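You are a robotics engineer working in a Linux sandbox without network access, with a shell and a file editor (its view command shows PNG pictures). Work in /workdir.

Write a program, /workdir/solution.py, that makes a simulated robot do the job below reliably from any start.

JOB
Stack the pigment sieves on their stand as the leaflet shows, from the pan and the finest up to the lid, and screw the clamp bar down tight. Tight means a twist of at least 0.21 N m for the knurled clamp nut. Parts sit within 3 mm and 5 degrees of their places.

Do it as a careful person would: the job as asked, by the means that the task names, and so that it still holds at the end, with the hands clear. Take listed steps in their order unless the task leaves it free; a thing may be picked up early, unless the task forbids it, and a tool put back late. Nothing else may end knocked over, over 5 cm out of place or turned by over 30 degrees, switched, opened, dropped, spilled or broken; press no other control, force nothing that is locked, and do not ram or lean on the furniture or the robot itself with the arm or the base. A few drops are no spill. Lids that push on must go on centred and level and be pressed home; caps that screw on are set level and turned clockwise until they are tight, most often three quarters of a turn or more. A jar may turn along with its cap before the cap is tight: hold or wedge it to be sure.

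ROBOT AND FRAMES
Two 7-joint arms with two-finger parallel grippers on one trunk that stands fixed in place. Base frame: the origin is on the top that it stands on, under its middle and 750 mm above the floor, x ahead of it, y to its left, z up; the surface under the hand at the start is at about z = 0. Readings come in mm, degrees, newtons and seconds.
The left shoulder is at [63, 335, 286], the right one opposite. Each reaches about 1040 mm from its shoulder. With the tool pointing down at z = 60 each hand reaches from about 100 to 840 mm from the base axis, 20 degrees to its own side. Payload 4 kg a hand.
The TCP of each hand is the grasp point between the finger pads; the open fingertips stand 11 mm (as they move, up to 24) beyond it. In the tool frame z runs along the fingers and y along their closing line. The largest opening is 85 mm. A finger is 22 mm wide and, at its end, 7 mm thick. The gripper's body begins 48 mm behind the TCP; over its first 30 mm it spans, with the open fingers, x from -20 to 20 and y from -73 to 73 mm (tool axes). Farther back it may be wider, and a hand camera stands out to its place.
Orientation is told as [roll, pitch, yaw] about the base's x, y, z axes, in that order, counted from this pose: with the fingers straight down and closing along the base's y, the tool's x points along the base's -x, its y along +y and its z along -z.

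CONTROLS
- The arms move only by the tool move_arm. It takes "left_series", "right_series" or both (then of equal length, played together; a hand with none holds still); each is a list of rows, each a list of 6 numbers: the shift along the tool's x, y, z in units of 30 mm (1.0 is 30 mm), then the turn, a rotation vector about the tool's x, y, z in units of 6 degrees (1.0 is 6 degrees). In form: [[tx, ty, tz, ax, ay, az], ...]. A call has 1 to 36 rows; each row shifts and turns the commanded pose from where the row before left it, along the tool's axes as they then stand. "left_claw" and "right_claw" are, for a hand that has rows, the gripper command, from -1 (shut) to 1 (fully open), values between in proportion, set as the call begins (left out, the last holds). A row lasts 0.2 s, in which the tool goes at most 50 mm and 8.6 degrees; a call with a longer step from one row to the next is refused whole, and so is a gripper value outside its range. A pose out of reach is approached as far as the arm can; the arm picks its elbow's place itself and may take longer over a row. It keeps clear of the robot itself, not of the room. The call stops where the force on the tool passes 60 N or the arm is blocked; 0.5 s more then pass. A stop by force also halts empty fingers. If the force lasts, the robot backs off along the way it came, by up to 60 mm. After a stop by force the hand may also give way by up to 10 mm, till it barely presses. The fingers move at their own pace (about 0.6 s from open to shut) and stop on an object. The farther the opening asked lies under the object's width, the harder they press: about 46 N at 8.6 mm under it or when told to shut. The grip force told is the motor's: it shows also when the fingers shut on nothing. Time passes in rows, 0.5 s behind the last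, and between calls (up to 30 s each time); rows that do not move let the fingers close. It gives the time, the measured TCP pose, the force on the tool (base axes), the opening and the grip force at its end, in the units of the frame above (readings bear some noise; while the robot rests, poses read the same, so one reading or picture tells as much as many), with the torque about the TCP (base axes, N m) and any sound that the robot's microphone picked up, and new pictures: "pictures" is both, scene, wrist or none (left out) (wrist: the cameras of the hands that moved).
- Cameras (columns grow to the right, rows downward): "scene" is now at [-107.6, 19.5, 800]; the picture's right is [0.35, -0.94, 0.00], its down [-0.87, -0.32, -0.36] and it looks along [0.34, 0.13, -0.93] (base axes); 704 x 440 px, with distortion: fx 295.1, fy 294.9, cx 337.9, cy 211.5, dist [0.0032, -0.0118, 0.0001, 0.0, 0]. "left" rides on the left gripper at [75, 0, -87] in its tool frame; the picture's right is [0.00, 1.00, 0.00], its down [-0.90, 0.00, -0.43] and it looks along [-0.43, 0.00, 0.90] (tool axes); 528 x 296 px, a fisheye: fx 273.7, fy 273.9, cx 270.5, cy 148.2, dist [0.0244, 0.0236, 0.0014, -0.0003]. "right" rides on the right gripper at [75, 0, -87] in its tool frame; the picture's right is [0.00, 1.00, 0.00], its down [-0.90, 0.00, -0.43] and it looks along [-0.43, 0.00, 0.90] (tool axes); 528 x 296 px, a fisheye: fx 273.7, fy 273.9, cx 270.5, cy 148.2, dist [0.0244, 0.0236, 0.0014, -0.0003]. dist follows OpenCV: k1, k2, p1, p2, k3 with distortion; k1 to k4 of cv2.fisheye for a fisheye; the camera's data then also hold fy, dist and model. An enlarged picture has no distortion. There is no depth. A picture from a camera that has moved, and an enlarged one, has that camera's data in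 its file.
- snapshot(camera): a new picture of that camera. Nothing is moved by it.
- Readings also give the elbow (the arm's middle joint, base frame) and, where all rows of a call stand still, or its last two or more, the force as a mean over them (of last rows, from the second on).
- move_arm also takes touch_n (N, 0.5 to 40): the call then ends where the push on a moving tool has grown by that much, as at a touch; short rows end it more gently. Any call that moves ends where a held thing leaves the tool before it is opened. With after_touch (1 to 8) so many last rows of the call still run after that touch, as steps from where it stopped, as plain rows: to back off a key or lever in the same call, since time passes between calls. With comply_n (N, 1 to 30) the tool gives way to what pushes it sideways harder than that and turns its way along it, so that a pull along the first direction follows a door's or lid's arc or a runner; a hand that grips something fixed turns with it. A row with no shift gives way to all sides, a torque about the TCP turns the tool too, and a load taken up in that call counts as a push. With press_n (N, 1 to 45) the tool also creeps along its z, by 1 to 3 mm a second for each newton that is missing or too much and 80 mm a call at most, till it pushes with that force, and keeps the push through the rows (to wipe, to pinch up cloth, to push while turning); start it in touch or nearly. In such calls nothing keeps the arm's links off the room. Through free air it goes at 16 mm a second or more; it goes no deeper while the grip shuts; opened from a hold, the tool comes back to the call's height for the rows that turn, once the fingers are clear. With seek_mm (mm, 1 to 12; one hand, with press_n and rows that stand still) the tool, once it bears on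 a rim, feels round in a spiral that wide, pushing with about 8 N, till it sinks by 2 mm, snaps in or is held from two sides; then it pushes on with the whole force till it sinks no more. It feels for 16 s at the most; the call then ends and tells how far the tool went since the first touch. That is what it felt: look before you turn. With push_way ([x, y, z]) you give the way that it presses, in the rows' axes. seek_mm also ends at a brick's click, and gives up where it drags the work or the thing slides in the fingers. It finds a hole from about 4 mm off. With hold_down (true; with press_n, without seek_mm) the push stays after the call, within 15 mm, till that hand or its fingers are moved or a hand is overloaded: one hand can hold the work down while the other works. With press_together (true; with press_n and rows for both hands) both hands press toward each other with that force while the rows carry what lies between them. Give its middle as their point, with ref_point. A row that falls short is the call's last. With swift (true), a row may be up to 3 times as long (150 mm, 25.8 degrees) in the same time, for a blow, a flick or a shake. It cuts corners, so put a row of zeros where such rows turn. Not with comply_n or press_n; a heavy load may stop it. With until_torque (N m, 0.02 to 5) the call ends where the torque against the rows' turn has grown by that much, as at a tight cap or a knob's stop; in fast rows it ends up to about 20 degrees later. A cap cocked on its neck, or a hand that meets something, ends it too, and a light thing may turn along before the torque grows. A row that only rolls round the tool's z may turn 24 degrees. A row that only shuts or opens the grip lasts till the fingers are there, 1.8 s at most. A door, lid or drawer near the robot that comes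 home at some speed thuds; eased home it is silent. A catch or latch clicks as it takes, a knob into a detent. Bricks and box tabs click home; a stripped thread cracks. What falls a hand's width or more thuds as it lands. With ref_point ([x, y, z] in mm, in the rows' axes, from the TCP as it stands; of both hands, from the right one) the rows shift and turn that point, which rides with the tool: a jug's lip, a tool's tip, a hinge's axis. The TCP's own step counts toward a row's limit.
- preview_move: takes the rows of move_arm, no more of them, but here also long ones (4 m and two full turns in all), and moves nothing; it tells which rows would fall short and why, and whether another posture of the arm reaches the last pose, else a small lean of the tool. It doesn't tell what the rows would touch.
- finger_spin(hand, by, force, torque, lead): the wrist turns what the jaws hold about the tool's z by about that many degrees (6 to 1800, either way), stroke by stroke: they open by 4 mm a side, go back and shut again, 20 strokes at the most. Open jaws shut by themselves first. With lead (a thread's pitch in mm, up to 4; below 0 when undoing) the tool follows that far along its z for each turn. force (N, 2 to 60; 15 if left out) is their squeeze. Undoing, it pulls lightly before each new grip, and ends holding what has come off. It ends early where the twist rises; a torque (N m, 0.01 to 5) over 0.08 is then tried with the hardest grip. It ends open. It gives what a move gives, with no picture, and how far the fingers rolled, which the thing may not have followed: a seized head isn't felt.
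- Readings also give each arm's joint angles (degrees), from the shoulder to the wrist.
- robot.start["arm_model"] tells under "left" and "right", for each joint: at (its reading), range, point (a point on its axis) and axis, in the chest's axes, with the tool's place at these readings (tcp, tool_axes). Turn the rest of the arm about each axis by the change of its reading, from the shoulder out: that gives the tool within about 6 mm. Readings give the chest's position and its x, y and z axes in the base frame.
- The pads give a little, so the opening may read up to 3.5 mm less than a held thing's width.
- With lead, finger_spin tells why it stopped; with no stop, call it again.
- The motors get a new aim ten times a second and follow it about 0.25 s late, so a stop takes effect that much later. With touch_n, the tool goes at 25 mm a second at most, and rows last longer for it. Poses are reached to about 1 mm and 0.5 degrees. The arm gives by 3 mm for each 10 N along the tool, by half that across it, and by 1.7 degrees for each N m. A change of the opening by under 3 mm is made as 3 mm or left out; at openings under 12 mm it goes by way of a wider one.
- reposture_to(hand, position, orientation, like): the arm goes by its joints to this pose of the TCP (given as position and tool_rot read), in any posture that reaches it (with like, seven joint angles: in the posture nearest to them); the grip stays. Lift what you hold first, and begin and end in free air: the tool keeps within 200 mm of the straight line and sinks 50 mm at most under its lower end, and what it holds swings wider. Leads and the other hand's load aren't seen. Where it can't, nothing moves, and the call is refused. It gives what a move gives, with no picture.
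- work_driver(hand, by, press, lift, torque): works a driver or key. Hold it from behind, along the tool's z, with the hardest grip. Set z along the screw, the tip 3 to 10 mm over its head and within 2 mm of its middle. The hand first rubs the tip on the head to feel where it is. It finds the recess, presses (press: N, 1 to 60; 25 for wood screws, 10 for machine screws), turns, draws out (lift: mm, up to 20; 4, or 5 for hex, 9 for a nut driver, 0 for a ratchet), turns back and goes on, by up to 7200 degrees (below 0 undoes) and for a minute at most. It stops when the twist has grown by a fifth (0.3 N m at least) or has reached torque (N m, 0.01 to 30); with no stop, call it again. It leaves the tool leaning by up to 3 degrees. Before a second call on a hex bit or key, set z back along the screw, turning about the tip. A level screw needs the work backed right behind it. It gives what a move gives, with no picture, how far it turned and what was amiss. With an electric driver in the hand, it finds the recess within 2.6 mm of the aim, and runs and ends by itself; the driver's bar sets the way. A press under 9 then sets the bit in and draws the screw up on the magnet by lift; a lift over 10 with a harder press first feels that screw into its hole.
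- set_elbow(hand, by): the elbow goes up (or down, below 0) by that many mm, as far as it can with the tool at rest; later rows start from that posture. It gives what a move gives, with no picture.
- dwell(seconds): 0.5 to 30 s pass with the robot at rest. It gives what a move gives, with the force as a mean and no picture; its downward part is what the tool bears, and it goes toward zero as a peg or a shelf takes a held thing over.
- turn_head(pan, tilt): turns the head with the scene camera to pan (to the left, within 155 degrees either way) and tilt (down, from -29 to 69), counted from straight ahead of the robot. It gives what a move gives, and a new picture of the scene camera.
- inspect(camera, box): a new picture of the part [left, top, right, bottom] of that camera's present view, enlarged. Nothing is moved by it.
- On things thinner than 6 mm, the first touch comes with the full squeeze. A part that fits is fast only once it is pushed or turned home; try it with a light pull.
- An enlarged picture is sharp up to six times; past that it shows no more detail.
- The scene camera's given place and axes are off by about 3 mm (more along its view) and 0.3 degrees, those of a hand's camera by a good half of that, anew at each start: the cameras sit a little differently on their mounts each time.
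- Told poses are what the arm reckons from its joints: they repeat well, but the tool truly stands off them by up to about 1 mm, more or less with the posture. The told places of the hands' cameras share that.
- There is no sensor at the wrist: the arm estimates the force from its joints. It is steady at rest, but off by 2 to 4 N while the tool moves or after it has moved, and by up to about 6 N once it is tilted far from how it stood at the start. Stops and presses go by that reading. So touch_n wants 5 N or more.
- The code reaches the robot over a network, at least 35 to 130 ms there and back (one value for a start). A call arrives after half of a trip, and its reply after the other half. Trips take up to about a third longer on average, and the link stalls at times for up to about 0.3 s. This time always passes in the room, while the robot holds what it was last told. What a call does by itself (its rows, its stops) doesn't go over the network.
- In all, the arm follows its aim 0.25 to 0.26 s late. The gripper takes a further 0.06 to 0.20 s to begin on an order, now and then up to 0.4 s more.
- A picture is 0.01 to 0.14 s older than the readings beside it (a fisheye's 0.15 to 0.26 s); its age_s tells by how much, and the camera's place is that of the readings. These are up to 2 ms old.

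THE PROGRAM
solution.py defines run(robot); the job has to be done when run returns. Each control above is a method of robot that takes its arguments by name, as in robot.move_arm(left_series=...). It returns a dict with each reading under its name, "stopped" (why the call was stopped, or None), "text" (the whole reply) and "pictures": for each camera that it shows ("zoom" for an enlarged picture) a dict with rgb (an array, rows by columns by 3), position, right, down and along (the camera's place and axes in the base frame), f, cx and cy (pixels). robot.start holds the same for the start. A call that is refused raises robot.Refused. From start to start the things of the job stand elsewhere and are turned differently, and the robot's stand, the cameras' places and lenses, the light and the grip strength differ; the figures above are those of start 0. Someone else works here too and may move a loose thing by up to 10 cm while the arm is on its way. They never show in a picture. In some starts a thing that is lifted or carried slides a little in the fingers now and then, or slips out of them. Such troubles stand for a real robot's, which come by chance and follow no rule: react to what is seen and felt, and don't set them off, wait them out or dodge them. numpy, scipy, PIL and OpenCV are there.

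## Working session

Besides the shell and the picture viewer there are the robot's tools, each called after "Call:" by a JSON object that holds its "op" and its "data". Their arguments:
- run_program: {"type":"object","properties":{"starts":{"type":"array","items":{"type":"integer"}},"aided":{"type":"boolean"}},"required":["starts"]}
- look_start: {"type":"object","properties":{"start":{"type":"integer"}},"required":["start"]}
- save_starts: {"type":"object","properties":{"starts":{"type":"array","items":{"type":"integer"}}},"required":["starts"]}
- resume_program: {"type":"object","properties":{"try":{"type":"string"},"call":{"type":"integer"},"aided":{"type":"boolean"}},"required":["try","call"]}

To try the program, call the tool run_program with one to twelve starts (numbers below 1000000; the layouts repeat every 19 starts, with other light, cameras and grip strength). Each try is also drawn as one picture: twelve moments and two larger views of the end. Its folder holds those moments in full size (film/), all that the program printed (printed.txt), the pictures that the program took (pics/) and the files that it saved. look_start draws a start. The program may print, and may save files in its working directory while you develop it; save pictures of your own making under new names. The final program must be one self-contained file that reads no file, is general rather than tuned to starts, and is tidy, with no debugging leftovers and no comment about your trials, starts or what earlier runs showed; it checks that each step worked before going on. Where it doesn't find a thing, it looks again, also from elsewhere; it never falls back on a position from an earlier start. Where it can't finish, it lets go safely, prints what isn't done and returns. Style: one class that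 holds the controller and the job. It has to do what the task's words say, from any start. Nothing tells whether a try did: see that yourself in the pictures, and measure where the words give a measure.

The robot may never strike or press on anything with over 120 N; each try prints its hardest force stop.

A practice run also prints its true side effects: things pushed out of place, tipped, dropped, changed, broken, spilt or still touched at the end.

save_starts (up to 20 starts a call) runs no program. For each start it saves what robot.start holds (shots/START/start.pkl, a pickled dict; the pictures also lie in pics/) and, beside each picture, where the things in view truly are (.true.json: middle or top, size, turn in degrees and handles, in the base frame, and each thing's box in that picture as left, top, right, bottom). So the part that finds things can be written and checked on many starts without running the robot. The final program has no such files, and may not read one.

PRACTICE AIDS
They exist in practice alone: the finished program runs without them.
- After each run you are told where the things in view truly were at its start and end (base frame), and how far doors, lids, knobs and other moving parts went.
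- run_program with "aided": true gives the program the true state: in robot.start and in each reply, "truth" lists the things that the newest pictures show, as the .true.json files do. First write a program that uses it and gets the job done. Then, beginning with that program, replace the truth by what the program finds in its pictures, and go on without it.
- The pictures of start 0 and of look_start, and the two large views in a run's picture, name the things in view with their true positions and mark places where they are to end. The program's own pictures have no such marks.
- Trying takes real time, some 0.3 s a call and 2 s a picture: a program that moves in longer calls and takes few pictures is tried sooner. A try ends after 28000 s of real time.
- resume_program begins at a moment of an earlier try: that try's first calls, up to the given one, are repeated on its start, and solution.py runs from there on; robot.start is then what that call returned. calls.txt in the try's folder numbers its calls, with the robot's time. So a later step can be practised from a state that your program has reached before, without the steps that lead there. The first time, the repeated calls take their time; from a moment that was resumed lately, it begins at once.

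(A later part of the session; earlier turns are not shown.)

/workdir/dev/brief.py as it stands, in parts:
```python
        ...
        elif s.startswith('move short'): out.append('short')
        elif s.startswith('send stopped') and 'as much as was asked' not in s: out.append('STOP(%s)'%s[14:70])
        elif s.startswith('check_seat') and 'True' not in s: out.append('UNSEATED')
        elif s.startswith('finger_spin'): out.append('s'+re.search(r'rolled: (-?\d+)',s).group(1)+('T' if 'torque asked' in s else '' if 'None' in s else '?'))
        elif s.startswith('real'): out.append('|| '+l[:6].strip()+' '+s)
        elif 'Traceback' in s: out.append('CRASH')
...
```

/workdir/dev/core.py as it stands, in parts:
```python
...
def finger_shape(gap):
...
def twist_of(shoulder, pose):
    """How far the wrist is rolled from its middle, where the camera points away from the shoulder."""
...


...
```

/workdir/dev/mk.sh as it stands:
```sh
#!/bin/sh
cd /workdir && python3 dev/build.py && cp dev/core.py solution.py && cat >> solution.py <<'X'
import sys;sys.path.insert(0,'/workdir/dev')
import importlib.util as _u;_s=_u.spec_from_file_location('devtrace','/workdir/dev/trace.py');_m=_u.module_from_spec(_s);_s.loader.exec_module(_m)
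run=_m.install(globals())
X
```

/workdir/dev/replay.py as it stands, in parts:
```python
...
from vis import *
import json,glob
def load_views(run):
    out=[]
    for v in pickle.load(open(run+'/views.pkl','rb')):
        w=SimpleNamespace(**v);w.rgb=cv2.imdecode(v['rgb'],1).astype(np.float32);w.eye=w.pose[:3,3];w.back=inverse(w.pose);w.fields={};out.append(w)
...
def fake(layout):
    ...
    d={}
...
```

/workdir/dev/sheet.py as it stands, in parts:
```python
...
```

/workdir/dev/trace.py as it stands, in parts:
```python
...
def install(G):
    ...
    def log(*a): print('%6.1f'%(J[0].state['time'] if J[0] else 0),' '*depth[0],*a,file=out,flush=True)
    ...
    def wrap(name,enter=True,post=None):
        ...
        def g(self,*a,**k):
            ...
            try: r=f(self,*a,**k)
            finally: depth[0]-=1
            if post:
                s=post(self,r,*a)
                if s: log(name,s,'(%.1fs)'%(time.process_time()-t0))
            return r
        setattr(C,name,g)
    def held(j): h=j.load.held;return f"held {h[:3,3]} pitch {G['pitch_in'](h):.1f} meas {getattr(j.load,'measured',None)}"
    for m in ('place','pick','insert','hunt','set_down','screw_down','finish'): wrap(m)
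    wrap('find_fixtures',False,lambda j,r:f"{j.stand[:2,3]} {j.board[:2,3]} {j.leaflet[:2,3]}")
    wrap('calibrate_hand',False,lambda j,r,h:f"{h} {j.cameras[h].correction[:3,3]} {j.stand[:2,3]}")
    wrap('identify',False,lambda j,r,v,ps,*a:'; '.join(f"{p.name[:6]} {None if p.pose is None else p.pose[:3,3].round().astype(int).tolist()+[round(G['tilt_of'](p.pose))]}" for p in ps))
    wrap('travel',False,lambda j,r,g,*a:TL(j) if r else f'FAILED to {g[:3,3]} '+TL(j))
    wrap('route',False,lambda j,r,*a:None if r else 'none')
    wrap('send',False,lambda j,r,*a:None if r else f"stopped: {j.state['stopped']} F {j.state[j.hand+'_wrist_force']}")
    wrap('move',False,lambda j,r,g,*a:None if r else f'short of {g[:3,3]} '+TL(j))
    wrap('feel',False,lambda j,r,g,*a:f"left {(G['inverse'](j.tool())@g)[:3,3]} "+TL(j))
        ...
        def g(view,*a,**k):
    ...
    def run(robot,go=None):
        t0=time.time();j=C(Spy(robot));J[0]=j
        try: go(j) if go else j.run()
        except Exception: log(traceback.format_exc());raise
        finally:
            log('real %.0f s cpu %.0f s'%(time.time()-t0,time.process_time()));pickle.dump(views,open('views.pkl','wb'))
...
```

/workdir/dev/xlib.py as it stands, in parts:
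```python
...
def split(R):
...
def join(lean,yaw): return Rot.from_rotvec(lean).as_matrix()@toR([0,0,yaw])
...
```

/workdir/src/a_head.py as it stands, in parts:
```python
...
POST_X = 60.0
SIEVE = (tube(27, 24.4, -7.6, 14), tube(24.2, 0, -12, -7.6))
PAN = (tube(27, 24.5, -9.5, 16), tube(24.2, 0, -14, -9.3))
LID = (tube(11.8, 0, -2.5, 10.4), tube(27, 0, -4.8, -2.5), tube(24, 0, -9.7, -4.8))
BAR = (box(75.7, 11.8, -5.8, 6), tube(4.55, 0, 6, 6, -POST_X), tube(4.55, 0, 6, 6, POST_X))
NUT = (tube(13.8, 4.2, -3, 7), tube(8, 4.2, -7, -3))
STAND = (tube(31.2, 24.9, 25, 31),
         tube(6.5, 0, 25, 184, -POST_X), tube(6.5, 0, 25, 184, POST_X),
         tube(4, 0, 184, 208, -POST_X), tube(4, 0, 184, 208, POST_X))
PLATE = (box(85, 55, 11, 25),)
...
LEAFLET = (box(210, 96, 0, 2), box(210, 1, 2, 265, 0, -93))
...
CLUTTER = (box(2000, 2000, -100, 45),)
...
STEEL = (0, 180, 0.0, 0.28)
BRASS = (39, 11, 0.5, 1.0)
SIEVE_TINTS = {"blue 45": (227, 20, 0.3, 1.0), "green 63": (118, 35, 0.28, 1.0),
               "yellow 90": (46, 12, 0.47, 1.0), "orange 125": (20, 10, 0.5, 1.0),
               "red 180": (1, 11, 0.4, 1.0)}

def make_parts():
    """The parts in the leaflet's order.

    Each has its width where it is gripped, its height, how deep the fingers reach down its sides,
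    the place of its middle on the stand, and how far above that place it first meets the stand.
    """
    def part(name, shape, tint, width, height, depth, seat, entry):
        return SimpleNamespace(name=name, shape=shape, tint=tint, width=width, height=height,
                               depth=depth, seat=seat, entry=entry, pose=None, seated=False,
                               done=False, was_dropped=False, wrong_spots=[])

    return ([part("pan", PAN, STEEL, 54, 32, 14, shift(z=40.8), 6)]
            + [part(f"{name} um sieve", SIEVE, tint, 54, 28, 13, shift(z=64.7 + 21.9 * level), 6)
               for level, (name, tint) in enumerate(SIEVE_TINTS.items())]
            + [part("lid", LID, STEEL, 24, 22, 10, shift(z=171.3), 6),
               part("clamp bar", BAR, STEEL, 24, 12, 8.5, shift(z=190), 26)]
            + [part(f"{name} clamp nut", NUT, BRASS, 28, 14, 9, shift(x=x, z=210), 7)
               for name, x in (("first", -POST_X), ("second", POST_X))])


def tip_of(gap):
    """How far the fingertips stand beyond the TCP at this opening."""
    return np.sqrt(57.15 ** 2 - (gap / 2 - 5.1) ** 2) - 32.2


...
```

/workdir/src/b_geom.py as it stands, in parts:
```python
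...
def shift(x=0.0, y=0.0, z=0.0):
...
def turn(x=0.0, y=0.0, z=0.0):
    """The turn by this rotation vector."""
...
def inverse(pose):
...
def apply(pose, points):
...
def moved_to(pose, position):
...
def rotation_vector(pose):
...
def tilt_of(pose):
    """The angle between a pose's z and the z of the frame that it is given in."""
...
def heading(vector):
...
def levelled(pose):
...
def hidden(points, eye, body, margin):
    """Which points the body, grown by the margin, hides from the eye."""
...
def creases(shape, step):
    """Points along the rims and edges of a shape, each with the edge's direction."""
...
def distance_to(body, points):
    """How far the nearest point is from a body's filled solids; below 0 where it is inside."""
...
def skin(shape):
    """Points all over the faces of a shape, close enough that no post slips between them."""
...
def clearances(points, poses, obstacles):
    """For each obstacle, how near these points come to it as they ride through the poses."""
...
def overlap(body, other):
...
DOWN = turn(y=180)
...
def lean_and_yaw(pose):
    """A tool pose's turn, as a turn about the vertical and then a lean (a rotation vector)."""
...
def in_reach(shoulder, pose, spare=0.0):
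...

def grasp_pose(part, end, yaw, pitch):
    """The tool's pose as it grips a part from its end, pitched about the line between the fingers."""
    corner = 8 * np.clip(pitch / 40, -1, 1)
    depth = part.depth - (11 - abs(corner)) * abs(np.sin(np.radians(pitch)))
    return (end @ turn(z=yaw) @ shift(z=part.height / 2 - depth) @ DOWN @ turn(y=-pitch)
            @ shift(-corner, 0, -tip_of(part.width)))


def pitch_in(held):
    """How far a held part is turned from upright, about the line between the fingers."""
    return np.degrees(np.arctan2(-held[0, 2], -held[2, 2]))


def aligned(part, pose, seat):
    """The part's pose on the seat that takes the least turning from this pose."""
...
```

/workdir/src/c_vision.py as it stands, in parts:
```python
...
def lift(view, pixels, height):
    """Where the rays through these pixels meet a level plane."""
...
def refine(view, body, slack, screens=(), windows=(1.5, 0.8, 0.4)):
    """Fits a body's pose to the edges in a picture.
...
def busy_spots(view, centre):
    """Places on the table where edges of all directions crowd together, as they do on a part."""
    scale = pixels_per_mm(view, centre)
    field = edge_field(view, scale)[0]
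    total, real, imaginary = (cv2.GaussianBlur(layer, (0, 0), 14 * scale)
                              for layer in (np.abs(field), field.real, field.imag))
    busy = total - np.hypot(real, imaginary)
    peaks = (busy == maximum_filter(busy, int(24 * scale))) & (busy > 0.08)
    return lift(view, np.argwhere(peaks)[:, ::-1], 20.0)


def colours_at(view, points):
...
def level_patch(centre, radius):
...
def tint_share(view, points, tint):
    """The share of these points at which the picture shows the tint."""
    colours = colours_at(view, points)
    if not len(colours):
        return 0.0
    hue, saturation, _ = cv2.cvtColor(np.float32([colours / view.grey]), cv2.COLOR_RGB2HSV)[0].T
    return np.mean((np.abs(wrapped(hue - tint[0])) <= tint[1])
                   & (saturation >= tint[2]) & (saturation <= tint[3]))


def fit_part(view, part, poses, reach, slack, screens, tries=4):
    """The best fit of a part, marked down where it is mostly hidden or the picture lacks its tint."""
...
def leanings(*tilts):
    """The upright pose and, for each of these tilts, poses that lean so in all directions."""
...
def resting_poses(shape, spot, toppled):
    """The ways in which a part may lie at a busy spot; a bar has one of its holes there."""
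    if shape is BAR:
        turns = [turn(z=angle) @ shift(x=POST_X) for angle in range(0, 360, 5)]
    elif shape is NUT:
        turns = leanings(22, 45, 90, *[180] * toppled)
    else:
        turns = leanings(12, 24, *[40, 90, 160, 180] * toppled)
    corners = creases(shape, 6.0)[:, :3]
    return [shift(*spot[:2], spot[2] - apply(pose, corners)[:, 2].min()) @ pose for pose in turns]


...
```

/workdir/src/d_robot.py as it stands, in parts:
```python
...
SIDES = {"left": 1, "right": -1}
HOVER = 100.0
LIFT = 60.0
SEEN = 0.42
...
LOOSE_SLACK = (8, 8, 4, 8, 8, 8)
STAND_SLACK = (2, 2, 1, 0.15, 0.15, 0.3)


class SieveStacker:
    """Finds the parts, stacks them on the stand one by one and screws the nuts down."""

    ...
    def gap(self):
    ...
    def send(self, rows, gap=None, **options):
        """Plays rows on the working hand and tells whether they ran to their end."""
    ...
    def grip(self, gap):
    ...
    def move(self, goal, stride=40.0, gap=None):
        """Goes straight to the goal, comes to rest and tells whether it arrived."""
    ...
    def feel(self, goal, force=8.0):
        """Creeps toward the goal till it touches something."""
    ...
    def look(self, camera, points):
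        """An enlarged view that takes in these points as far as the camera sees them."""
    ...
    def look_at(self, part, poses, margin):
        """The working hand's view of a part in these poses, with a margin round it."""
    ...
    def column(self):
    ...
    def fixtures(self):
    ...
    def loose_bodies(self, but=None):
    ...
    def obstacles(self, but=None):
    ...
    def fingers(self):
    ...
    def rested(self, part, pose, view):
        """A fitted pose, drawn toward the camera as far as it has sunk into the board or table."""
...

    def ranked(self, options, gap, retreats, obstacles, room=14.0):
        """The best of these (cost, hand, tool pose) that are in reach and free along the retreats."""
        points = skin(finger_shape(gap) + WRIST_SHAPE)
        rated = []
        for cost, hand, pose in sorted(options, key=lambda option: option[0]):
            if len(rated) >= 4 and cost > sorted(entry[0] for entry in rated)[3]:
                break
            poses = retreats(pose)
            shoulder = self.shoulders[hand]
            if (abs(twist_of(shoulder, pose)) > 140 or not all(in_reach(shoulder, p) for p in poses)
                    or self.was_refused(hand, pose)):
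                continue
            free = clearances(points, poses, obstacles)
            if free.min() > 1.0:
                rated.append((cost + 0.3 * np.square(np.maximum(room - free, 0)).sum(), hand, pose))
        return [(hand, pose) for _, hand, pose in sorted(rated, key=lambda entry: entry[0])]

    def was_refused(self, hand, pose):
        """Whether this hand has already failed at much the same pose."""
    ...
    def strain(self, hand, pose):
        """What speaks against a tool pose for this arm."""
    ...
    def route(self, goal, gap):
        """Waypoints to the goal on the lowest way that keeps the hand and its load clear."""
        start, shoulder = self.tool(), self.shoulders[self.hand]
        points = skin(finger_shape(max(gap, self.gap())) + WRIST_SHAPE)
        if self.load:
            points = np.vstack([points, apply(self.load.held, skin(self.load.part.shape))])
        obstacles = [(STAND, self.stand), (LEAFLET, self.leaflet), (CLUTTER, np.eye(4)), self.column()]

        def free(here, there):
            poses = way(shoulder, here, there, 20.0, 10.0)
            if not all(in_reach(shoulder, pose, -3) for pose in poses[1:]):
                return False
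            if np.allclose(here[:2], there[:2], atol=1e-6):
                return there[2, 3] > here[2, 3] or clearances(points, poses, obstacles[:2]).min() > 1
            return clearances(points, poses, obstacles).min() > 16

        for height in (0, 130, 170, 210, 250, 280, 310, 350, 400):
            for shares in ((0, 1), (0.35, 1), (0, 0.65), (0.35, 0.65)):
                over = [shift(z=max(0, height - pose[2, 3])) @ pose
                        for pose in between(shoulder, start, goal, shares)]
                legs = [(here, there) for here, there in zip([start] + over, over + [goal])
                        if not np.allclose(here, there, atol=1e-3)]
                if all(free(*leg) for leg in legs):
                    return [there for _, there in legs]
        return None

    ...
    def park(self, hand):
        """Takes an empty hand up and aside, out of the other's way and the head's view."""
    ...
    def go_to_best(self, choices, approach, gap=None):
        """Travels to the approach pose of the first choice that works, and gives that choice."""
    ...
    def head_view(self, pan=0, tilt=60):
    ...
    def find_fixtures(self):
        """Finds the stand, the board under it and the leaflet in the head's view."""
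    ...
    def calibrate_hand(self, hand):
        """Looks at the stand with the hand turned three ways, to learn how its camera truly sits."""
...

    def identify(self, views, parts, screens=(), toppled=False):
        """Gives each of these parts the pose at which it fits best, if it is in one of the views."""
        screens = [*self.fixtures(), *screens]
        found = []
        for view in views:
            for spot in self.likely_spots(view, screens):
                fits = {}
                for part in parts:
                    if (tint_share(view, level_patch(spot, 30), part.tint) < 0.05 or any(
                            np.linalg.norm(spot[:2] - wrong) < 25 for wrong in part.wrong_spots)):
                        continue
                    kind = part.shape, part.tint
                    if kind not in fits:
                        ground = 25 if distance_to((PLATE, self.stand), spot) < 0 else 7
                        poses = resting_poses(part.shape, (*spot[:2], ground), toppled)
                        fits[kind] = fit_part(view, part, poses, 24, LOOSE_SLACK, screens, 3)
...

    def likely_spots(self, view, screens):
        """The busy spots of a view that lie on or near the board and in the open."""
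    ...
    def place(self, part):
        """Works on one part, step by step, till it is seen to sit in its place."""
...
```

```bash
cd /workdir && cp -r src src_v1 && python3 - <<'E'
def sub(s,a,b,new):
    i=s.index(a);j=s.index(b,i);return s[:i]+new+s[j:]
def rep(s,a,b):
    assert s.count(a)==1,(s.count(a),a);return s.replace(a,b)
p='src/a_head.py';s=open(p).read()
s=sub(s,'def make_parts','def tip_of','''def make_parts():
    """The parts in the leaflet's order.

    Each has its height, the place of its middle on the stand, how far above that place it first
    meets the stand, and a grip for when it is upright and one for when it is overturned. A grip is
    the width between the fingers and how deep they reach down the sides.
    """
    def part(name, shape, tint, height, seat, entry, *grips):
        return SimpleNamespace(name=name, shape=shape, tint=tint, height=height, seat=seat,
                               entry=entry, grips=grips, width=grips[0][0], depth=grips[0][1],
                               pose=None, seated=False, needs_turning=shape is NUT,
                               may_be_toppled=False, wrong_spots=[], steps=0)

    return ([part("pan", PAN, STEEL, 32, shift(z=40.8), 6, (54, 14), (54, 17))]
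            + [part(f"{name} um sieve", SIEVE, tint, 28, shift(z=64.7 + 21.9 * level), 6, (54, 13), (54, 17))
               for level, (name, tint) in enumerate(SIEVE_TINTS.items())]
            + [part("lid", LID, STEEL, 22, shift(z=171.3), 6, (24, 10), (54, 15)),
               part("clamp bar", BAR, STEEL, 12, shift(z=190), 26, (24, 8.5), (24, 8.5))]
            + [part(f"{name} clamp nut", NUT, BRASS, 14, shift(x=x, z=210), 7, (28, 9), (28, 11))
               for name, x in (("first", -POST_X), ("second", POST_X))])


''')
open(p,'w').write(s)

p='src/b_geom.py';s=open(p).read()
s=sub(s,'def grasp_pose','def pitch_in','''def grasp_pose(part, end, pitch):
    """The tool's pose as it grips a part from its end, pitched about the line between the fingers.

    The pads take the part nearer to their lower corner the more they are pitched. A part that lies
    on its side is gripped a little under its axis.
    """
    sin, cos = np.abs([np.sin(np.radians(pitch)), np.cos(np.radians(pitch))])
    pitched = DOWN @ turn(y=-pitch)
    if tilt_of(end) > 55:
        corner = 7 * np.clip(-(end @ pitched)[2, 0] / 0.6, -1, 1)
        depth, beyond = part.depth / 2, part.depth / 2 * cos + 5 * sin
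    else:
        corner = 8 * np.clip(pitch / 40, -1, 1)
        depth, beyond = part.depth - (11 - abs(corner)) * sin, 0
    return end @ shift(z=part.height / 2 - depth) @ pitched @ shift(-corner, 0, beyond - tip_of(part.width))


''')
s+='''

def sits_on(part, pose, seat):
    error = inverse(seat) @ pose
    height, tilt = (4, 12) if part.shape is NUT else (2.4, 4)
    askew = part.shape is BAR and abs(error[1, 0]) > 0.05
    return np.hypot(*error[:2, 3]) < 2.8 and abs(error[2, 3]) < height and tilt_of(error) < tilt and not askew
'''
open(p,'w').write(s)

p='src/c_vision.py';s=open(p).read()
s=rep(s,'''    """The share of these points at which the picture shows the tint."""
    colours = colours_at(view, points)
''','''    """The share of these points at which the picture shows the tint, leaving out any glare."""
    colours = colours_at(view, points)
    colours = colours[colours.max(1, initial=0) < 245]
''')
s=rep(s,"maximum_filter(busy, int(24 * scale))","maximum_filter(busy, 3 + int(22 * scale))")
s=sub(s,'    elif shape is NUT:\n        turns = leanings(22','    corners = creases','''    elif shape is NUT:
        turns = leanings(22, 45, 90, *[135, 160, 180] * toppled)
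    else:
        turns = leanings(12, 24, *[40, 65, 90, 140, 160, 180] * toppled)
''')
open(p,'w').write(s)

p='src/d_robot.py';s=open(p).read()
s=rep(s,'''        obstacles = [(STAND, self.stand), (LEAFLET, self.leaflet), (CLUTTER, np.eye(4)), self.column()]
''','''        obstacles = [(STAND, self.stand), (LEAFLET, self.leaflet), (CLUTTER, np.eye(4)), self.column(),
                     *(body for body in self.loose_bodies() if body[1][2, 3] > CLUTTER[0].high)]
''')
s=s[:s.index('    def identify(')]+'''    def likely_spots(self, view, screens, area):
        """Where a view may show a part within this area of the board, each with the height under it."""
        middle = lift(view, np.array([view.rgb.shape[1::-1]]) / 2, 20.0)[0]
        spots = busy_spots(view, middle)
        near = np.all(np.abs(apply(inverse(self.board), spots)[:, :2]) < area, axis=1)
        spots = spots[near & ~hidden(spots, view.eye, (LEAFLET, self.leaflet), 8.0)]
        return [np.array([*spot[:2], 25 if distance_to((PLATE, self.stand), spot) < 0 else 7])
                for spot in spots]

    def perches(self, part):
        """The places on the stand where a dropped part may have come to rest."""
        top = max(solid.high for solid in self.column()[0] if solid.x == 0)
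        spots = [(0, 0, top - 5), (-POST_X, 0, 200), (POST_X, 0, 200)]
        return list(apply(self.stand, spots)) * part.may_be_toppled

    def identify(self, views, parts, screens=(), area=NEAR):
        """Gives each of these parts the pose at which it fits best, if it is in one of the views."""
        screens = [*self.fixtures(), *screens]
        found = []
        for view in views:
            spots, fits = self.likely_spots(view, screens, area), {}
            for part in parts:
                for spot in spots + self.perches(part):
                    if (tint_share(view, level_patch(spot + (0, 0, 13), 30), part.tint) < 0.05
                            or any(np.linalg.norm(spot[:2] - wrong) < 25 for wrong in part.wrong_spots)):
                        continue
                    key = part.shape, part.tint, part.may_be_toppled, tuple(spot)
                    if key not in fits:
                        poses = resting_poses(part.shape, spot, part.may_be_toppled)
                        fits[key] = fit_part(view, part, poses, 24, LOOSE_SLACK, screens, 3)
                    score, pose = fits[key]
                    if score > SEEN and not any(self.cuts_into(body, pose) for body in self.fixtures()):
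                        doubt = 0.15 * (part.shape is NUT) + 0.12 * (tilt_of(pose) > 60)
                        found.append((score - doubt, part, self.rested(part, pose, view)))
        for part in parts:
            part.pose = None
        for _, part, pose in sorted(found, key=lambda entry: -entry[0]):
            if part.pose is None and not any(overlap((part.shape, pose), body)
                                             for body in self.loose_bodies()):
                part.pose = pose

    @staticmethod
    def cuts_into(body, pose):
        """Whether a part's middle lies in a body, other than on one of the studs."""
        return distance_to((tuple(solid for solid in body[0] if solid.a != 4), body[1]), pose[:3, 3]) < 2

    def survey(self, area=NEAR):
        """Looks with the head's camera for the parts whose places are not known."""
        self.head_view()
        middles = [(x, y) for x in ((-210, 210) if area is NEAR else (-480, 0, 480))
                   for y in ((0,) if area is NEAR else (-220, 220))]
        views = [self.look("scene", apply(self.board, [(x + dx, y + dy, z) for dx in (-260, 260)
                                                       for dy, z in ((-230, 20), (230, 20), (0, 230))]))
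                 for x, y in middles]
        self.identify(views, [part for part in self.parts if part.pose is None], area=area)

    def look_around(self, part, place):
        """Looks for a part all round a place, with the working hand's camera."""
        view = self.look(self.hand, level_patch(place, 150))
        self.identify([view], [part], [self.fingers()], FAR)
        return part.pose is not None

    def look_down(self, part, place):
        """Takes a hand over a place and looks for a part there."""
        options = [(hand, shift(*place) @ turn(z=yaw) @ turn(y=lean) @ DOWN @ shift(z=-230))
                   for yaw in range(0, 360, 30) for lean in (-25, 0, 25) for hand in SIDES]
        choices = self.ranked([(self.strain(*option), *option) for option in options], 85,
                              lambda pose: [pose], self.obstacles(), 30)
        return self.go_to_best(choices, lambda pose: pose, 85) is not None and self.look_around(part, place)

    def hunt(self, part):
        """Looks for a lost part: with the head, then with the hands from above, place by place."""
        places = apply(self.board, [(x, y, 20) for x in (-380, -130, 130, 380) for y in (-120, 120)])
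        places = sorted(places, key=lambda place: min(np.linalg.norm(place - shoulder)
                                                      for shoulder in self.shoulders.values()))
        for area in (NEAR, FAR):
            self.survey(area)
            if part.pose is not None or any(self.look_down(part, place) for place in places):
                return
            part.may_be_toppled, part.wrong_spots = True, []
            for other in self.parts:
                other.pose = other.pose if other.seated else None
        raise RuntimeError(f"the {part.name} was not found")

    def sight(self, part, reach):
        """Takes a close look at a loose part near where it is thought to be."""
        view = self.look_at(part, [part.pose], reach + 6)
        poses = [part.pose]
        if part.shape is BAR:
            poses += [part.pose @ turn(y=pitch, z=yaw) for pitch in (-8, 0, 8) for yaw in (-5, 0, 5)]
        else:
            poses += [part.pose @ pose for pose in leanings(10)]
            if reach > 10:
                lowest = apply(part.pose, creases(part.shape, 6.0)[:, :3])[:, 2].min()
                poses += resting_poses(part.shape, (*part.pose[:2, 3], lowest), part.may_be_toppled)
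        fit = fit_part(view, part, poses, reach, LOOSE_SLACK, [*self.fixtures(), self.fingers()], 6)
        if fit.score > SEEN:
            part.pose = self.rested(part, fit.pose, view)
        return fit.score > SEEN

    # ---- picking up and setting down

    def grasps(self, part, hands):
        """The ways to grip a part, the best first; straight along its axis wherever that works."""
        overturned = tilt_of(part.pose) > 125
        part.width, part.depth = part.grips[int(overturned)]
        end = part.pose @ DOWN if overturned else part.pose
        if part.shape is BAR:
            ends = [(45 * (aside != 0) + 0.2 * abs(aside), end @ turn(z=yaw) @ shift(x=aside))
                    for yaw in (0, 180) for aside in (0, -25, 25, -45, 45, -62, 62)]
        else:
            present = heading((inverse(end) @ self.tool())[:, 1]) - 90
            yaws = [present, *(heading(end[2, :2]) + np.arange(0, 360, 15))]
            ends = [(0, end @ turn(z=yaw)) for yaw in yaws]
        options = []
        for pitch in PITCHES:
            if overturned and part.shape is not BAR:
                awkward = 3 * abs(abs(pitch) - 55)
            else:
                awkward = 40 * (pitch != 0) + 0.6 * abs(pitch)
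            for cost, end in ends:
                pose = grasp_pose(part, end, pitch)
                if tilt_of(pose @ DOWN) < 57 and (abs(pitch) <= 55 or tilt_of(end) > 55):
                    staying = np.trace(pose[:3, :3].T @ self.tool()[:3, :3]) > 2.97
                    options += [(cost + awkward + self.strain(hand, pose) + 30 * abs(pose[2, 1])
                                 - 15 * (staying and hand == self.hand), hand, pose) for hand in hands]

        def retreats(pose):
            return [pose @ shift(z=-back) for back in (0, 25, 60, HOVER)] + [shift(z=LIFT) @ pose]

        return self.ranked(options, part.width + 16, retreats, self.obstacles())

    def gripping(self, part):
        return part.width - 5 < self.gap() < part.width + 3

    def pick(self, part):
        """One go at picking a part up. It leaves the part in hand, or else better known, or lost."""
        expected = part.pose[:3, 3]
        choices = self.grasps(part, SIDES)
        opening = part.width + 16
        if not choices:
            self.refused = []
            if not self.look_down(part, expected):
                part.pose = None
                part.wrong_spots.append(expected[:2])
            return
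        if self.go_to_best(choices, lambda pose: pose @ shift(z=-HOVER), opening) is None:
            return
        if not self.sight(part, 22):
            self.grip(85)
            part.wrong_spots.append(expected[:2])
            self.look_around(part, expected)
            return
        part.seated = sits_on(part, part.pose, self.stand @ part.seat)
        for back in (part.depth + 20, 0):
            choices = self.grasps(part, [self.hand])
            if part.seated or not choices or opening != part.width + 16:
                return
            grasp = choices[0][1]
            error = inverse(self.tool()) @ grasp
            if np.hypot(*error[:2, 3]) > 25 or np.linalg.norm(rotation_vector(error)) > 12:
                return
            if back and not (self.move(grasp @ shift(z=-back), 28.0) and self.sight(part, 6)):
                return
        self.move(grasp @ shift(z=-part.depth - 10), 20.0)
        self.feel(grasp, 7.0)
        if (inverse(self.tool()) @ grasp)[2, 3] < 4:
            self.grip(0)
        if not self.gripping(part):
            self.refused.append((self.hand, grasp))
            self.grip(opening)
            self.move(grasp @ shift(z=-HOVER))
            return
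        self.load = SimpleNamespace(part=part, held=inverse(self.tool()) @ part.pose, trusted=False)
        part.pose, part.wrong_spots, self.refused = None, [], []
        self.move(shift(z=LIFT) @ self.tool(), 20.0)
        self.check_hold()

    def check_hold(self, view=None):
        """Measures how the part lies in the fingers now, and tells whether it is still there."""
        part, held, tool = self.load.part, self.load.held, self.tool()
        if not self.gripping(part):
            self.load, part.may_be_toppled = None, True
            self.grip(part.width + 16)
            return False
        view = view or self.look_at(part, [tool @ held], 14)
        pivot = shift(z=tip_of(part.width) - part.depth / 2)
        centred = shift(held[0, 3], 0, held[2, 3]) @ turn(y=pitch_in(held)) @ DOWN
        for swings, slides, reach in (((0, -6, 6), (0,), 5), (range(-60, 61, 8), (0, 5), 14)):
            poses = [tool @ pivot @ shift(z=slid) @ turn(y=swing) @ inverse(pivot) @ centred
                     for swing in swings for slid in slides]
            fit = fit_part(view, part, poses, reach, (6, 2, 4, 0.7, 8, 0.7), [self.fingers()], 3)
            if fit.score > SEEN + 0.1:
                break
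        self.load.trusted = fit.score > SEEN - 0.1
        if self.load.trusted:
            self.load.held = inverse(tool) @ fit.pose
        return True

    def held_square(self):
        """Whether the part lies straight and deep enough in the fingers to be put in its place."""
        part, held = self.load.part, self.load.held
        if part.shape is BAR and abs(pitch_in(held)) > 90:
            held = self.load.held = held @ DOWN
        depth = tip_of(part.width) - apply(held, (0, 0, part.height / 2))[2]
        return (self.load.trusted and abs(pitch_in(held)) < 7 and 4 < depth < part.depth + 4
                and abs(held[0, 3]) < (20 if part.shape is BAR else 8))

    def resting_places(self):
        """Tool poses that set the held part on free spots of the board, as upright as can be."""
        part, held = self.load.part, self.load.held
        pitch = pitch_in(held)
        points = skin(part.shape)
        others = self.fixtures() + self.loose_bodies()
        spots = apply(self.board, [(x, y, 11) for x in range(-300, 301, 40) for y in range(-100, 101, 40)])
        spots = [(0.02 * max(0.0, 90 - min(distance_to(body, spot + (0, 0, 20)) for body in others)) ** 2, spot)
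                 for spot in spots if in_reach(self.shoulders[self.hand], shift(*spot) @ shift(z=60) @ DOWN, 45)]
        options = []
        for lean in {float(np.clip(pitch, -most, most)) for most in (40, 50, 60)}:
            upset = abs(pitch - lean) * (2.0 if part.shape is LID else 0.7)
            for yaw in range(0, 360, 20):
                turned = turn(z=yaw) @ DOWN @ turn(y=-lean)
                rest = turned @ held
                lowest = apply(rest, points)[:, 2].min()
                for crowding, spot in spots:
                    pose = shift(*(spot - (*rest[:2, 3], lowest))) @ turned
                    options.append((upset + crowding + self.strain(self.hand, pose)
                                    + 0.04 * np.linalg.norm((pose - self.tool())[:2, 3]), self.hand, pose))

        def fits(pose):
            on_board = np.abs(apply(inverse(self.board) @ pose @ held, points)[:, :2]) < (345, 135)
            return on_board.all() and clearances(points, [pose @ held], others).min() > 12

        return self.ranked(options, part.width + 12, lambda pose: [pose, shift(z=LIFT) @ pose, pose @ shift(z=-70)],
                           self.obstacles(), 8.0, fits)

    def set_down(self):
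        """Sets the held part down on the board, to take it up afresh."""
        part, choices = self.load.part, self.resting_places()
        if not choices:
            raise RuntimeError(f"there is no room to set the {part.name} down")
        pose = self.go_to_best(choices, lambda pose: shift(z=LIFT) @ pose)
        if not self.check_hold() or pose is None:
            return
        drop = apply(self.tool() @ self.load.held, skin(part.shape))[:, 2].min() - 11
        self.move(shift(z=10 - drop) @ self.tool(), 20.0)
        self.feel(shift(z=-16) @ self.tool(), 6.0)
        rest = self.tool() @ self.load.held
        self.release(part.width + 16, 70)
        upright = aligned(part, rest, moved_to(levelled(rest), (*rest[:2, 3], 11 + part.height / 2)))
        part.pose = rest if tilt_of(rest) > 55 and part.shape is not LID else upright
        part.may_be_toppled |= tilt_of(rest) > 20

    def release(self, opening, back):
        self.grip(opening)
        self.load = None
        self.move(self.tool() @ shift(z=-back), 20.0)

    # ---- putting parts in their places

    def measure_seat(self, part, view, screens):
        """A part's place on the stand, set sideways by what this view shows of the stand."""
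        seat = self.stand @ part.seat
        fit = refine(view, self.column(), STAND_SLACK, screens)
        return moved_to(seat, (*(fit.pose @ part.seat)[:2, 3], seat[2, 3])) if fit.score > 0.3 else seat

    def insert(self, part):
        """One go at putting the held part in its place."""
        seat = self.stand @ part.seat
        yaws = (0, 180) if part.shape is BAR else np.arange(0, 360, 4)
        poses = [seat @ turn(z=yaw) @ inverse(self.load.held) for yaw in yaws]
        choices = self.ranked([(self.strain(self.hand, pose), self.hand, pose) for pose in poses],
                              part.width + 10, lambda pose: [shift(z=z) @ pose for z in (0, 20, 40, 60)],
                              self.obstacles())
        above = shift(z=part.entry + 14)
        if self.go_to_best(choices, lambda pose: above @ pose) is None:
            if self.check_hold():
                self.load.trusted = bool(choices)
            return
        for attempt in range(4):
            view = self.look_at(part, [self.tool() @ self.load.held, seat], 30)
            if not self.check_hold(view) or not self.held_square():
                return
            carried = self.tool() @ self.load.held
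            seat = self.measure_seat(part, view, [self.fingers(), (part.shape, carried)])
            goal = aligned(part, carried, seat) @ inverse(self.load.held)
            if self.lower_onto(part, goal, feel_round=attempt > 0):
                self.release(part.width + 10, part.depth + 22)
                self.check_seat(part)
                return
            self.move(above @ goal, 10.0)
        self.load.trusted = False
        below = [other for other in self.parts if other.seated]
        if below and below[-1].shape is not NUT:
            below[-1].seated = False

    def lower_onto(self, part, goal, feel_round):
        """Lowers the held part till it bears, and tells whether that was at the goal's height."""
        for _ in range(3):
            self.move(shift(z=part.entry + 4) @ goal, 10.0)
            if not self.gripping(part):
                return False
            if np.linalg.norm((self.tool() - goal)[:2, 3]) < 0.35:
                break
        self.feel(shift(z=-6) @ goal)
        if feel_round and self.gripping(part) and (self.tool() - goal)[2, 3] > 2.5:
            self.send([[0.0] * 6] * 3, press_n=8, seek_mm=3)
        return self.gripping(part) and -4.5 < (self.tool() - goal)[2, 3] < 2.5

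    def check_seat(self, part):
        """Looks whether a part that was let go on the stand sits in its place."""
        seat = self.stand @ part.seat
        view = self.look_at(part, [seat], 30)
        poses = [shift(z=z) @ seat @ lean for z in (0, 5) for lean in leanings(*[8] * (part.shape is not BAR))]
        fit = fit_part(view, part, poses, 5, (3, 3, 3, 5, 5, 2), [self.fingers(), self.column()], 5)
        if fit.score < SEEN - 0.1:
            part.may_be_toppled = True
            return
        part.pose = fit.pose
        part.seated = sits_on(part, fit.pose, self.measure_seat(part, view, [self.fingers(), (part.shape, fit.pose)]))

    def twist(self):
        """The torque on the working hand about the vertical, as a mean of a few readings."""
        return np.mean([self.robot.dwell(seconds=0.5)[f"{self.hand}_ft_torque"][2] for _ in range(4)])

    def holds_twist(self, nut):
        """Twists the nut between the open fingers hard, and measures whether it bears that."""
        self.grip(0)
        if not self.gripping(nut):
            return False
        self.send([[0, 0, 0, 0, 0, 1 / 6]] * 12, until_torque=0.42)
        loaded = self.twist()
        self.grip(nut.width + 10)
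        return loaded - self.twist() > PROVEN_TWIST

    def screw_down(self, nut):
        """One go at running a nut down its stud, and at tightening it once it is down."""
        home = self.stand @ shift(nut.seat[0, 3], 0, 203)
        height = np.clip((nut.pose - home)[2, 3], 0, 8)
        opening = nut.width + 10
        grasp = grasp_pose(nut, shift(*home[:3, 3]) @ shift(z=height) @ turn(z=lean_and_yaw(self.tool())[1]), 0)
        self.move(shift(z=nut.depth + 6) @ grasp, 20.0, opening)
        self.move(grasp, 10.0)
        self.state = self.robot.finger_spin(hand=self.hand, by=1080, force=20, torque=0.3, lead=1.25)
        tight = bool(self.state["stopped"]) and self.holds_twist(nut)
        self.grip(opening)
        self.move(shift(z=nut.depth + 22) @ self.tool(), 20.0)
        view = self.look_at(nut, [home], 30)
        fit = fit_part(view, nut, [shift(z=z) @ home for z in (0, 3, 6)], 3, (2, 2, 3, 1, 1, 1), [self.fingers()])
        if fit.score < SEEN - 0.1:
            nut.pose, nut.seated, nut.may_be_toppled = None, False, True
            return
        nut.pose = fit.pose
        if tight and (fit.pose - home)[2, 3] < 2.0:
            nut.seat, nut.needs_turning = inverse(self.stand) @ home, False

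    # ---- the job

    def undone(self):
        return [part for part in self.parts if not part.seated or part.needs_turning]

    def step(self, part):
        """Does whatever comes next for this part."""
        if self.load and self.load.part is part and self.held_square():
            self.insert(part)
        elif self.load:
            self.set_down()
        elif part.seated:
            self.screw_down(part)
        elif part.pose is None:
            self.hunt(part)
        else:
            self.pick(part)

    def work(self):
        self.find_fixtures()
        self.survey()
        for hand in SIDES:
            self.calibrate_hand(hand)
        while self.undone():
            part = self.undone()[0]
            part.steps += 1
            if part.steps > 45:
                raise RuntimeError(f"the {part.name} would not go into its place")
            self.step(part)

    def let_go(self):
        """Sets down whatever is still held, on a free spot or else right where the hand is."""
        for _ in range(3):
            if self.load and self.resting_places():
                self.set_down()
        if self.load:
            self.feel(moved_to(self.tool(), (*self.tool()[:2, 3], 20)), 6.0)
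            self.release(self.load.part.width + 16, 70)

    def withdraw(self):
        for hand in sorted(SIDES, key=lambda hand: hand != self.hand):
            self.park(hand)

    def run(self):
        for stage in (self.work, self.let_go, self.withdraw):
            try:
                stage()
            except (RuntimeError, self.robot.Refused) as trouble:
                print(f"Stopped: {trouble}.")
        left = ", ".join(part.name for part in self.undone())
        print(f"Not done: {left}." if left else "The sieves are stacked and both clamp nuts are tight.")


def run(robot):
    SieveStacker(robot).run()
'''
s=rep(s,'''STAND_SLACK = (2, 2, 1, 0.15, 0.15, 0.3)
''','''STAND_SLACK = (2, 2, 1, 0.15, 0.15, 0.3)
NEAR, FAR = (520, 300), (760, 460)
PITCHES = (0, *(sign * size for size in (12, 20, 28, 36, 45, 50, 55, 70, 90, 110) for sign in (-1, 1)))
PROVEN_TWIST = 0.27
''')
s=rep(s,"def ranked(self, options, gap, retreats, obstacles, room=14.0):","def ranked(self, options, gap, retreats, obstacles, room=14.0, allowed=lambda pose: True):")
s=rep(s,"or self.was_refused(hand, pose)):","or self.was_refused(hand, pose) or not allowed(pose)):")
s=rep(s,"def likely_spots(self, view, screens, area)","def likely_spots(self, view, area)")
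s=rep(s,"self.likely_spots(view, screens, area)","self.likely_spots(view, area)")
open(p,'w').write(s)

p='dev/trace.py';s=open(p).read()
s=rep(s,"getattr(j.load,'measured',None)","j.load.trusted")
s=rep(s,"for m in ('place','pick','insert','hunt','set_down','screw_down','finish'): wrap(m)","""for m in ('pick','insert','hunt','set_down','screw_down','let_go'): wrap(m)
    step=C.step;last=[None]
    def step2(self,part):
        J[0]=self
        if part is not last[0]: last[0]=part;log('> place',part.name)
        return step(self,part)
    C.step=step2
    wrap('twist',False,lambda j,r:'%.2f'%r)""")
open(p,'w').write(s)
p='dev/brief.py';s=open(p).read()
s=rep(s,"        elif s.startswith('real')","        elif s.startswith('twist'): out.append('t'+s.split()[1])\n        elif s.startswith('DEV'): out.append(s)\n        elif s.startswith('real')")
s=rep(s,"'as much as was asked' not in s","'as was asked' not in s")
open(p,'w').write(s)
E
sh dev/mk.sh; export OMP_NUM_THREADS=1 OPENBLAS_NUM_THREADS=1; cd dev && python3 - <<'E'
from replay import *
for run,lay in (('016_start47',9),('016_start40',2)):
    V=load_views('/workdir/runs/'+run);j=fake(lay)
    v=V[-1];j.stand,j.board,j.leaflet=v.stand,v.board,v.leaflet
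    t=time.time();j.identify(V[1:3],j.parts);print(time.time()-t)
    j.hand='left'
    for p in j.parts:
        t=time.time();g=j.grasps(p,SIDES);s=''
        if g:
            h=inverse(g[0][1])@p.pose;s=f"{g[0][0]} lean {tilt_of(g[0][1]@DOWN):.0f} pitch {pitch_in(h):.0f} {h[:3,3]}"
            if not(abs(pitch_in(h))<7 and abs(h[0,3])<20):
                j.hand=g[0][0];j.load=SimpleNamespace(part=p,held=h);pose=p.pose;p.pose=None;t1=time.time();r=j.resting_places();s+=f" rest {len(r)} {r[0][1][:3,3]} lean {tilt_of(r[0][1]@DOWN):.0f} {time.time()-t1:.1f}s";j.load=None;p.pose=pose
        print(p.name,p.pose[:3,3],round(tilt_of(p.pose)),len(g),s,round(time.time()-t,1));p.seated=True
V=load_views('/workdir/runs/016_start43');j=fake(5);v=V[-1];j.stand,j.board,j.leaflet=v.stand,v.board,v.leaflet
for p in j.parts[:2]: p.seated=True;p.pose=j.stand@p.seat
W=[v for v in V if v.cam=='scene' and 170<v.t<180];g=j.parts[2];g.may_be_toppled=True
t=time.time();j.identify(W,[g]);print(g.pose[:3,3],tilt_of(g.pose),time.time()-t)
E
```

```text
17.57233238220215
pan [403.17 103.24  25.63] 2 12 left lean 2 pitch 0 [ 0.    0.   22.59] 0.2
blue 45 um sieve [ 616.2  -307.     23.48] 1 11 right lean 1 pitch 0 [ 0.    0.   21.59] 0.1
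green 63 um sieve [665.68 298.77  25.75] 23 13 left lean 11 pitch -12 [-2.98  0.   23.31] rest 4 [406.56 180.15  46.42] lean 12 0.1s 0.3
yellow 90 um sieve [ 449.63 -131.3    23.14] 0 19 right lean 0 pitch 0 [ 0.   -0.   21.59] 0.2
orange 125 um sieve [659.88  92.92  29.98] 26 14 left lean 6 pitch -20 [-5.16  0.   23.78] rest 4 [445.85 220.05  47.11] lean 20 0.1s 0.3
red 180 um sieve [ 524.92 -296.87   23.29] 1 11 right lean 1 pitch 0 [ 0.    0.   21.59] 0.1
lid [ 623.92 -204.12   21.23] 1 18 right lean 1 pitch 0 [-0.    0.   25.53] 0.2
clamp bar [649.75 -43.44  20.9 ] 5 17 right lean 5 pitch 0 [ 0.    0.   22.03] 0.1
first clamp nut [634.46 174.84  18.14] 1 18 left lean 1 pitch 0 [ 0.   -0.   22.25] 0.2
second clamp nut [343.43 266.26  17.04] 91 10 left lean 19 pitch 110 [ 6.06 -0.   17.16] rest 35 [414.94 217.3   41.38] lean 40 0.6s 0.9
13.17619252204895
pan [391.7  194.88  27.85] 1 12 left lean 1 pitch 0 [ 0.    0.   22.59] 0.1
blue 45 um sieve [ 605.56 -249.3    23.58] 1 10 right lean 1 pitch 0 [ 0.    0.   21.59] 0.2
green 63 um sieve [418.09 347.69  26.23] 1 11 left lean 1 pitch 0 [-0.    0.   21.59] 0.1
yellow 90 um sieve [400.31  77.05  27.78] 2 13 left lean 2 pitch 0 [ 0.    0.   21.59] 0.2
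orange 125 um sieve [664.51 -87.81  27.66] 25 13 right lean 5 pitch -20 [-5.16  0.   23.78] rest 4 [ 439.02 -181.49   47.11] lean 20 0.1s 0.3
red 180 um sieve [ 600.82 -178.1    23.56] 1 12 right lean 1 pitch 0 [ 0.    0.   21.59] 0.1
lid [ 514.03 -364.97   19.58] 25 19 right lean 25 pitch 0 [ 0.    0.   25.53] 0.2
clamp bar [607.45   4.63  18.2 ] 2 0  1.7
first clamp nut [603.66 279.02  18.03] 0 18 left lean 0 pitch 0 [-0.    0.   22.25] 0.2
second clamp nut [500.61 358.56  18.05] 1 17 left lean 1 pitch 0 [-0.    0.   22.25] 0.2
[516.87  -0.79  83.02] 0.789123765861286 1.9929304122924805
```

```bash
export OMP_NUM_THREADS=1 OPENBLAS_NUM_THREADS=1; cd /workdir/dev && python3 - <<'E'
from replay import *
V=load_views('/workdir/runs/016_start40');j=fake(2)
v=V[-1];j.stand,j.board,j.leaflet=v.stand,v.board,v.leaflet
for p in j.parts[:7]: p.seated=True;p.pose=j.stand@p.seat
b=j.parts[7];b.pose=shift(602,1,17)@turn(z=-89);j.hand='left'
print(finger_shape(40))
for aside in (0,25,45,55,62,66):
  for yaw in (0,180):
    pose=grasp_pose(b,b.pose@turn(z=yaw)@shift(x=aside),0)
    P=[pose @ shift(z=-back) for back in (0, 25, 60, HOVER)]
    print(aside,yaw,[round(twist_of(j.shoulders[h],pose)) for h in SIDES],clearances(skin(finger_shape(40)),P,j.obstacles()),clearances(skin(WRIST_SHAPE),P,j.obstacles())[:1])
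E
cd ..; ls runs/016_start40/pics | head -3; python3 dev/sheet.py 2 700 runs/016_start47/film/*0[5-6]*.png 2>/dev/null; ls runs/016_start47/film
```

```text
(Solid(round=False, a=11, b=3.75, low=np.float64(-15.026523582431388), high=np.float64(22.973476417568612), x=0.0, y=-23.75), Solid(round=False, a=11, b=7.25, low=np.float64(-27.026523582431388), high=np.float64(14.973476417568612), x=0.0, y=-27.25), Solid(round=False, a=14, b=24.2, low=-92, high=np.float64(-17.026523582431388), x=0.0, y=-46.2), Solid(round=False, a=11, b=3.75, low=np.float64(-15.026523582431388), high=np.float64(22.973476417568612), x=0.0, y=23.75), Solid(round=False, a=11, b=7.25, low=np.float64(-27.026523582431388), high=np.float64(14.973476417568612), x=0.0, y=27.25), Solid(round=False, a=14, b=24.2, low=-92, high=np.float64(-17.026523582431388), x=0.0, y=46.2))
0 0 [123, 59] [-10.27  -1.03 269.02   5.06  16.06   8.2 ] [11.89]
0 180 [-57, -121] [-10.27  -1.03 269.02   5.06  16.06   8.2 ] [11.89]
25 0 [125, 61] [-10.27  -0.94 270.21   5.06  16.06   8.2 ] [12.06]
25 180 [-59, -123] [-10.27  -1.57 267.84   5.06  16.06   8.2 ] [12.]
45 0 [126, 63] [  6.1   -0.94 271.15   5.06  16.06   8.2 ] [11.98]
45 180 [-61, -124] [  3.61  -1.99 266.9    5.06  16.06   8.2 ] [11.99]
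55 0 [127, 64] [  6.08  -0.94 271.62   5.06  16.06   8.2 ] [12.]
55 180 [-62, -125] [  3.55  -2.2  266.43   5.06  16.06   8.2 ] [11.99]
62 0 [127, 64] [  6.31  -0.94 271.95   5.06  16.06   8.2 ] [11.98]
62 180 [-62, -125] [  3.94  -2.35 266.1    5.06  16.06   8.2 ] [11.98]
66 0 [127, 65] [  6.18  -0.94 272.14   5.06  16.06   8.2 ] [12.15]
66 180 [-63, -126] [  3.6   -2.44 265.91   5.06  16.06   8.2 ] [12.11]
000_left.json
000_left.png
000_right.json
00_0s.png
01_24s.png
02_66s.png
03_84s.png
04_108s.png
05_136s.png
06_172s.png
07_215s.png
08_268s.png
09_316s.png
10_396s.png
11_619s.png
```

```bash
cd /workdir && cat > dev/ed.py <<'E'
class F:
    def __init__(s,p): s.p='/workdir/'+p;s.t=open(s.p).read()
    def rep(s,a,b):
        assert s.t.count(a)==1,(s.t.count(a),a);s.t=s.t.replace(a,b);return s
    def sub(s,a,b,new):
        i=s.t.index(a);j=s.t.index(b,i);s.t=s.t[:i]+new+s.t[j:];return s
    def __enter__(s): return s
    def __exit__(s,e,*a):
        if e is None: open(s.p,'w').write(s.t)
E
cd dev && python3 - <<'E'
from ed import F
with F('src/d_robot.py') as f:
    f.rep('''        return self.ranked(options, part.width + 16, retreats, self.obstacles())
''','''        for part.opening in (part.width + 16, part.width + 8):
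            choices = self.ranked(options, part.opening, retreats, self.obstacles())
            if choices:
                break
        return choices
''')
    f.rep('''        choices = self.grasps(part, SIDES)
        opening = part.width + 16
''','''        choices = self.grasps(part, SIDES)
''')
    f.rep("lambda pose: pose @ shift(z=-HOVER), opening)","lambda pose: pose @ shift(z=-HOVER), part.opening)")
    f.rep("if part.seated or not choices or opening != part.width + 16:","if part.seated or not choices:")
    f.rep("self.move(grasp @ shift(z=-back), 28.0) and","self.move(grasp @ shift(z=-back), 28.0, part.opening) and")
    f.rep("self.move(grasp @ shift(z=-part.depth - 10), 20.0)","self.move(grasp @ shift(z=-part.depth - 10), 20.0, part.opening)")
    f.rep('''            self.refused.append((self.hand, grasp))
            self.grip(opening)''','''            self.refused.append((self.hand, grasp))
            self.grip(part.opening)''')
    f.rep("upset = abs(pitch - lean) * (2.0 if part.shape is LID else 0.7)","upset = abs(pitch - lean) * (2.0 if part.shape is LID else 0.7) + 30 * (abs(pitch - lean) > 52)")
with F('src/a_head.py') as f:
    f.rep("pose=None, seated=False,","opening=85, pose=None, seated=False,")
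with F('dev/trace.py') as f:
    f.rep("        try: go(j) if go else j.run()","""        import json
        cfg=json.load(open('/workdir/dev/cfg.json')) if os.path.exists('/workdir/dev/cfg.json') else {}
        if cfg.get('hook'): exec(open('/workdir/dev/'+cfg['hook']).read(),dict(G,j=j,log=log,cfg=cfg,robot=robot))
        try: go(j) if go else j.run()""")
E
cd .. && cat > dev/nospin.py <<'E'
# dev hook: skip running the nuts down
for p in j.parts: p.needs_turning=False
E
echo '{"hook":"nospin.py"}' > dev/cfg.json; sh dev/mk.sh
```

```text
(no output)
```

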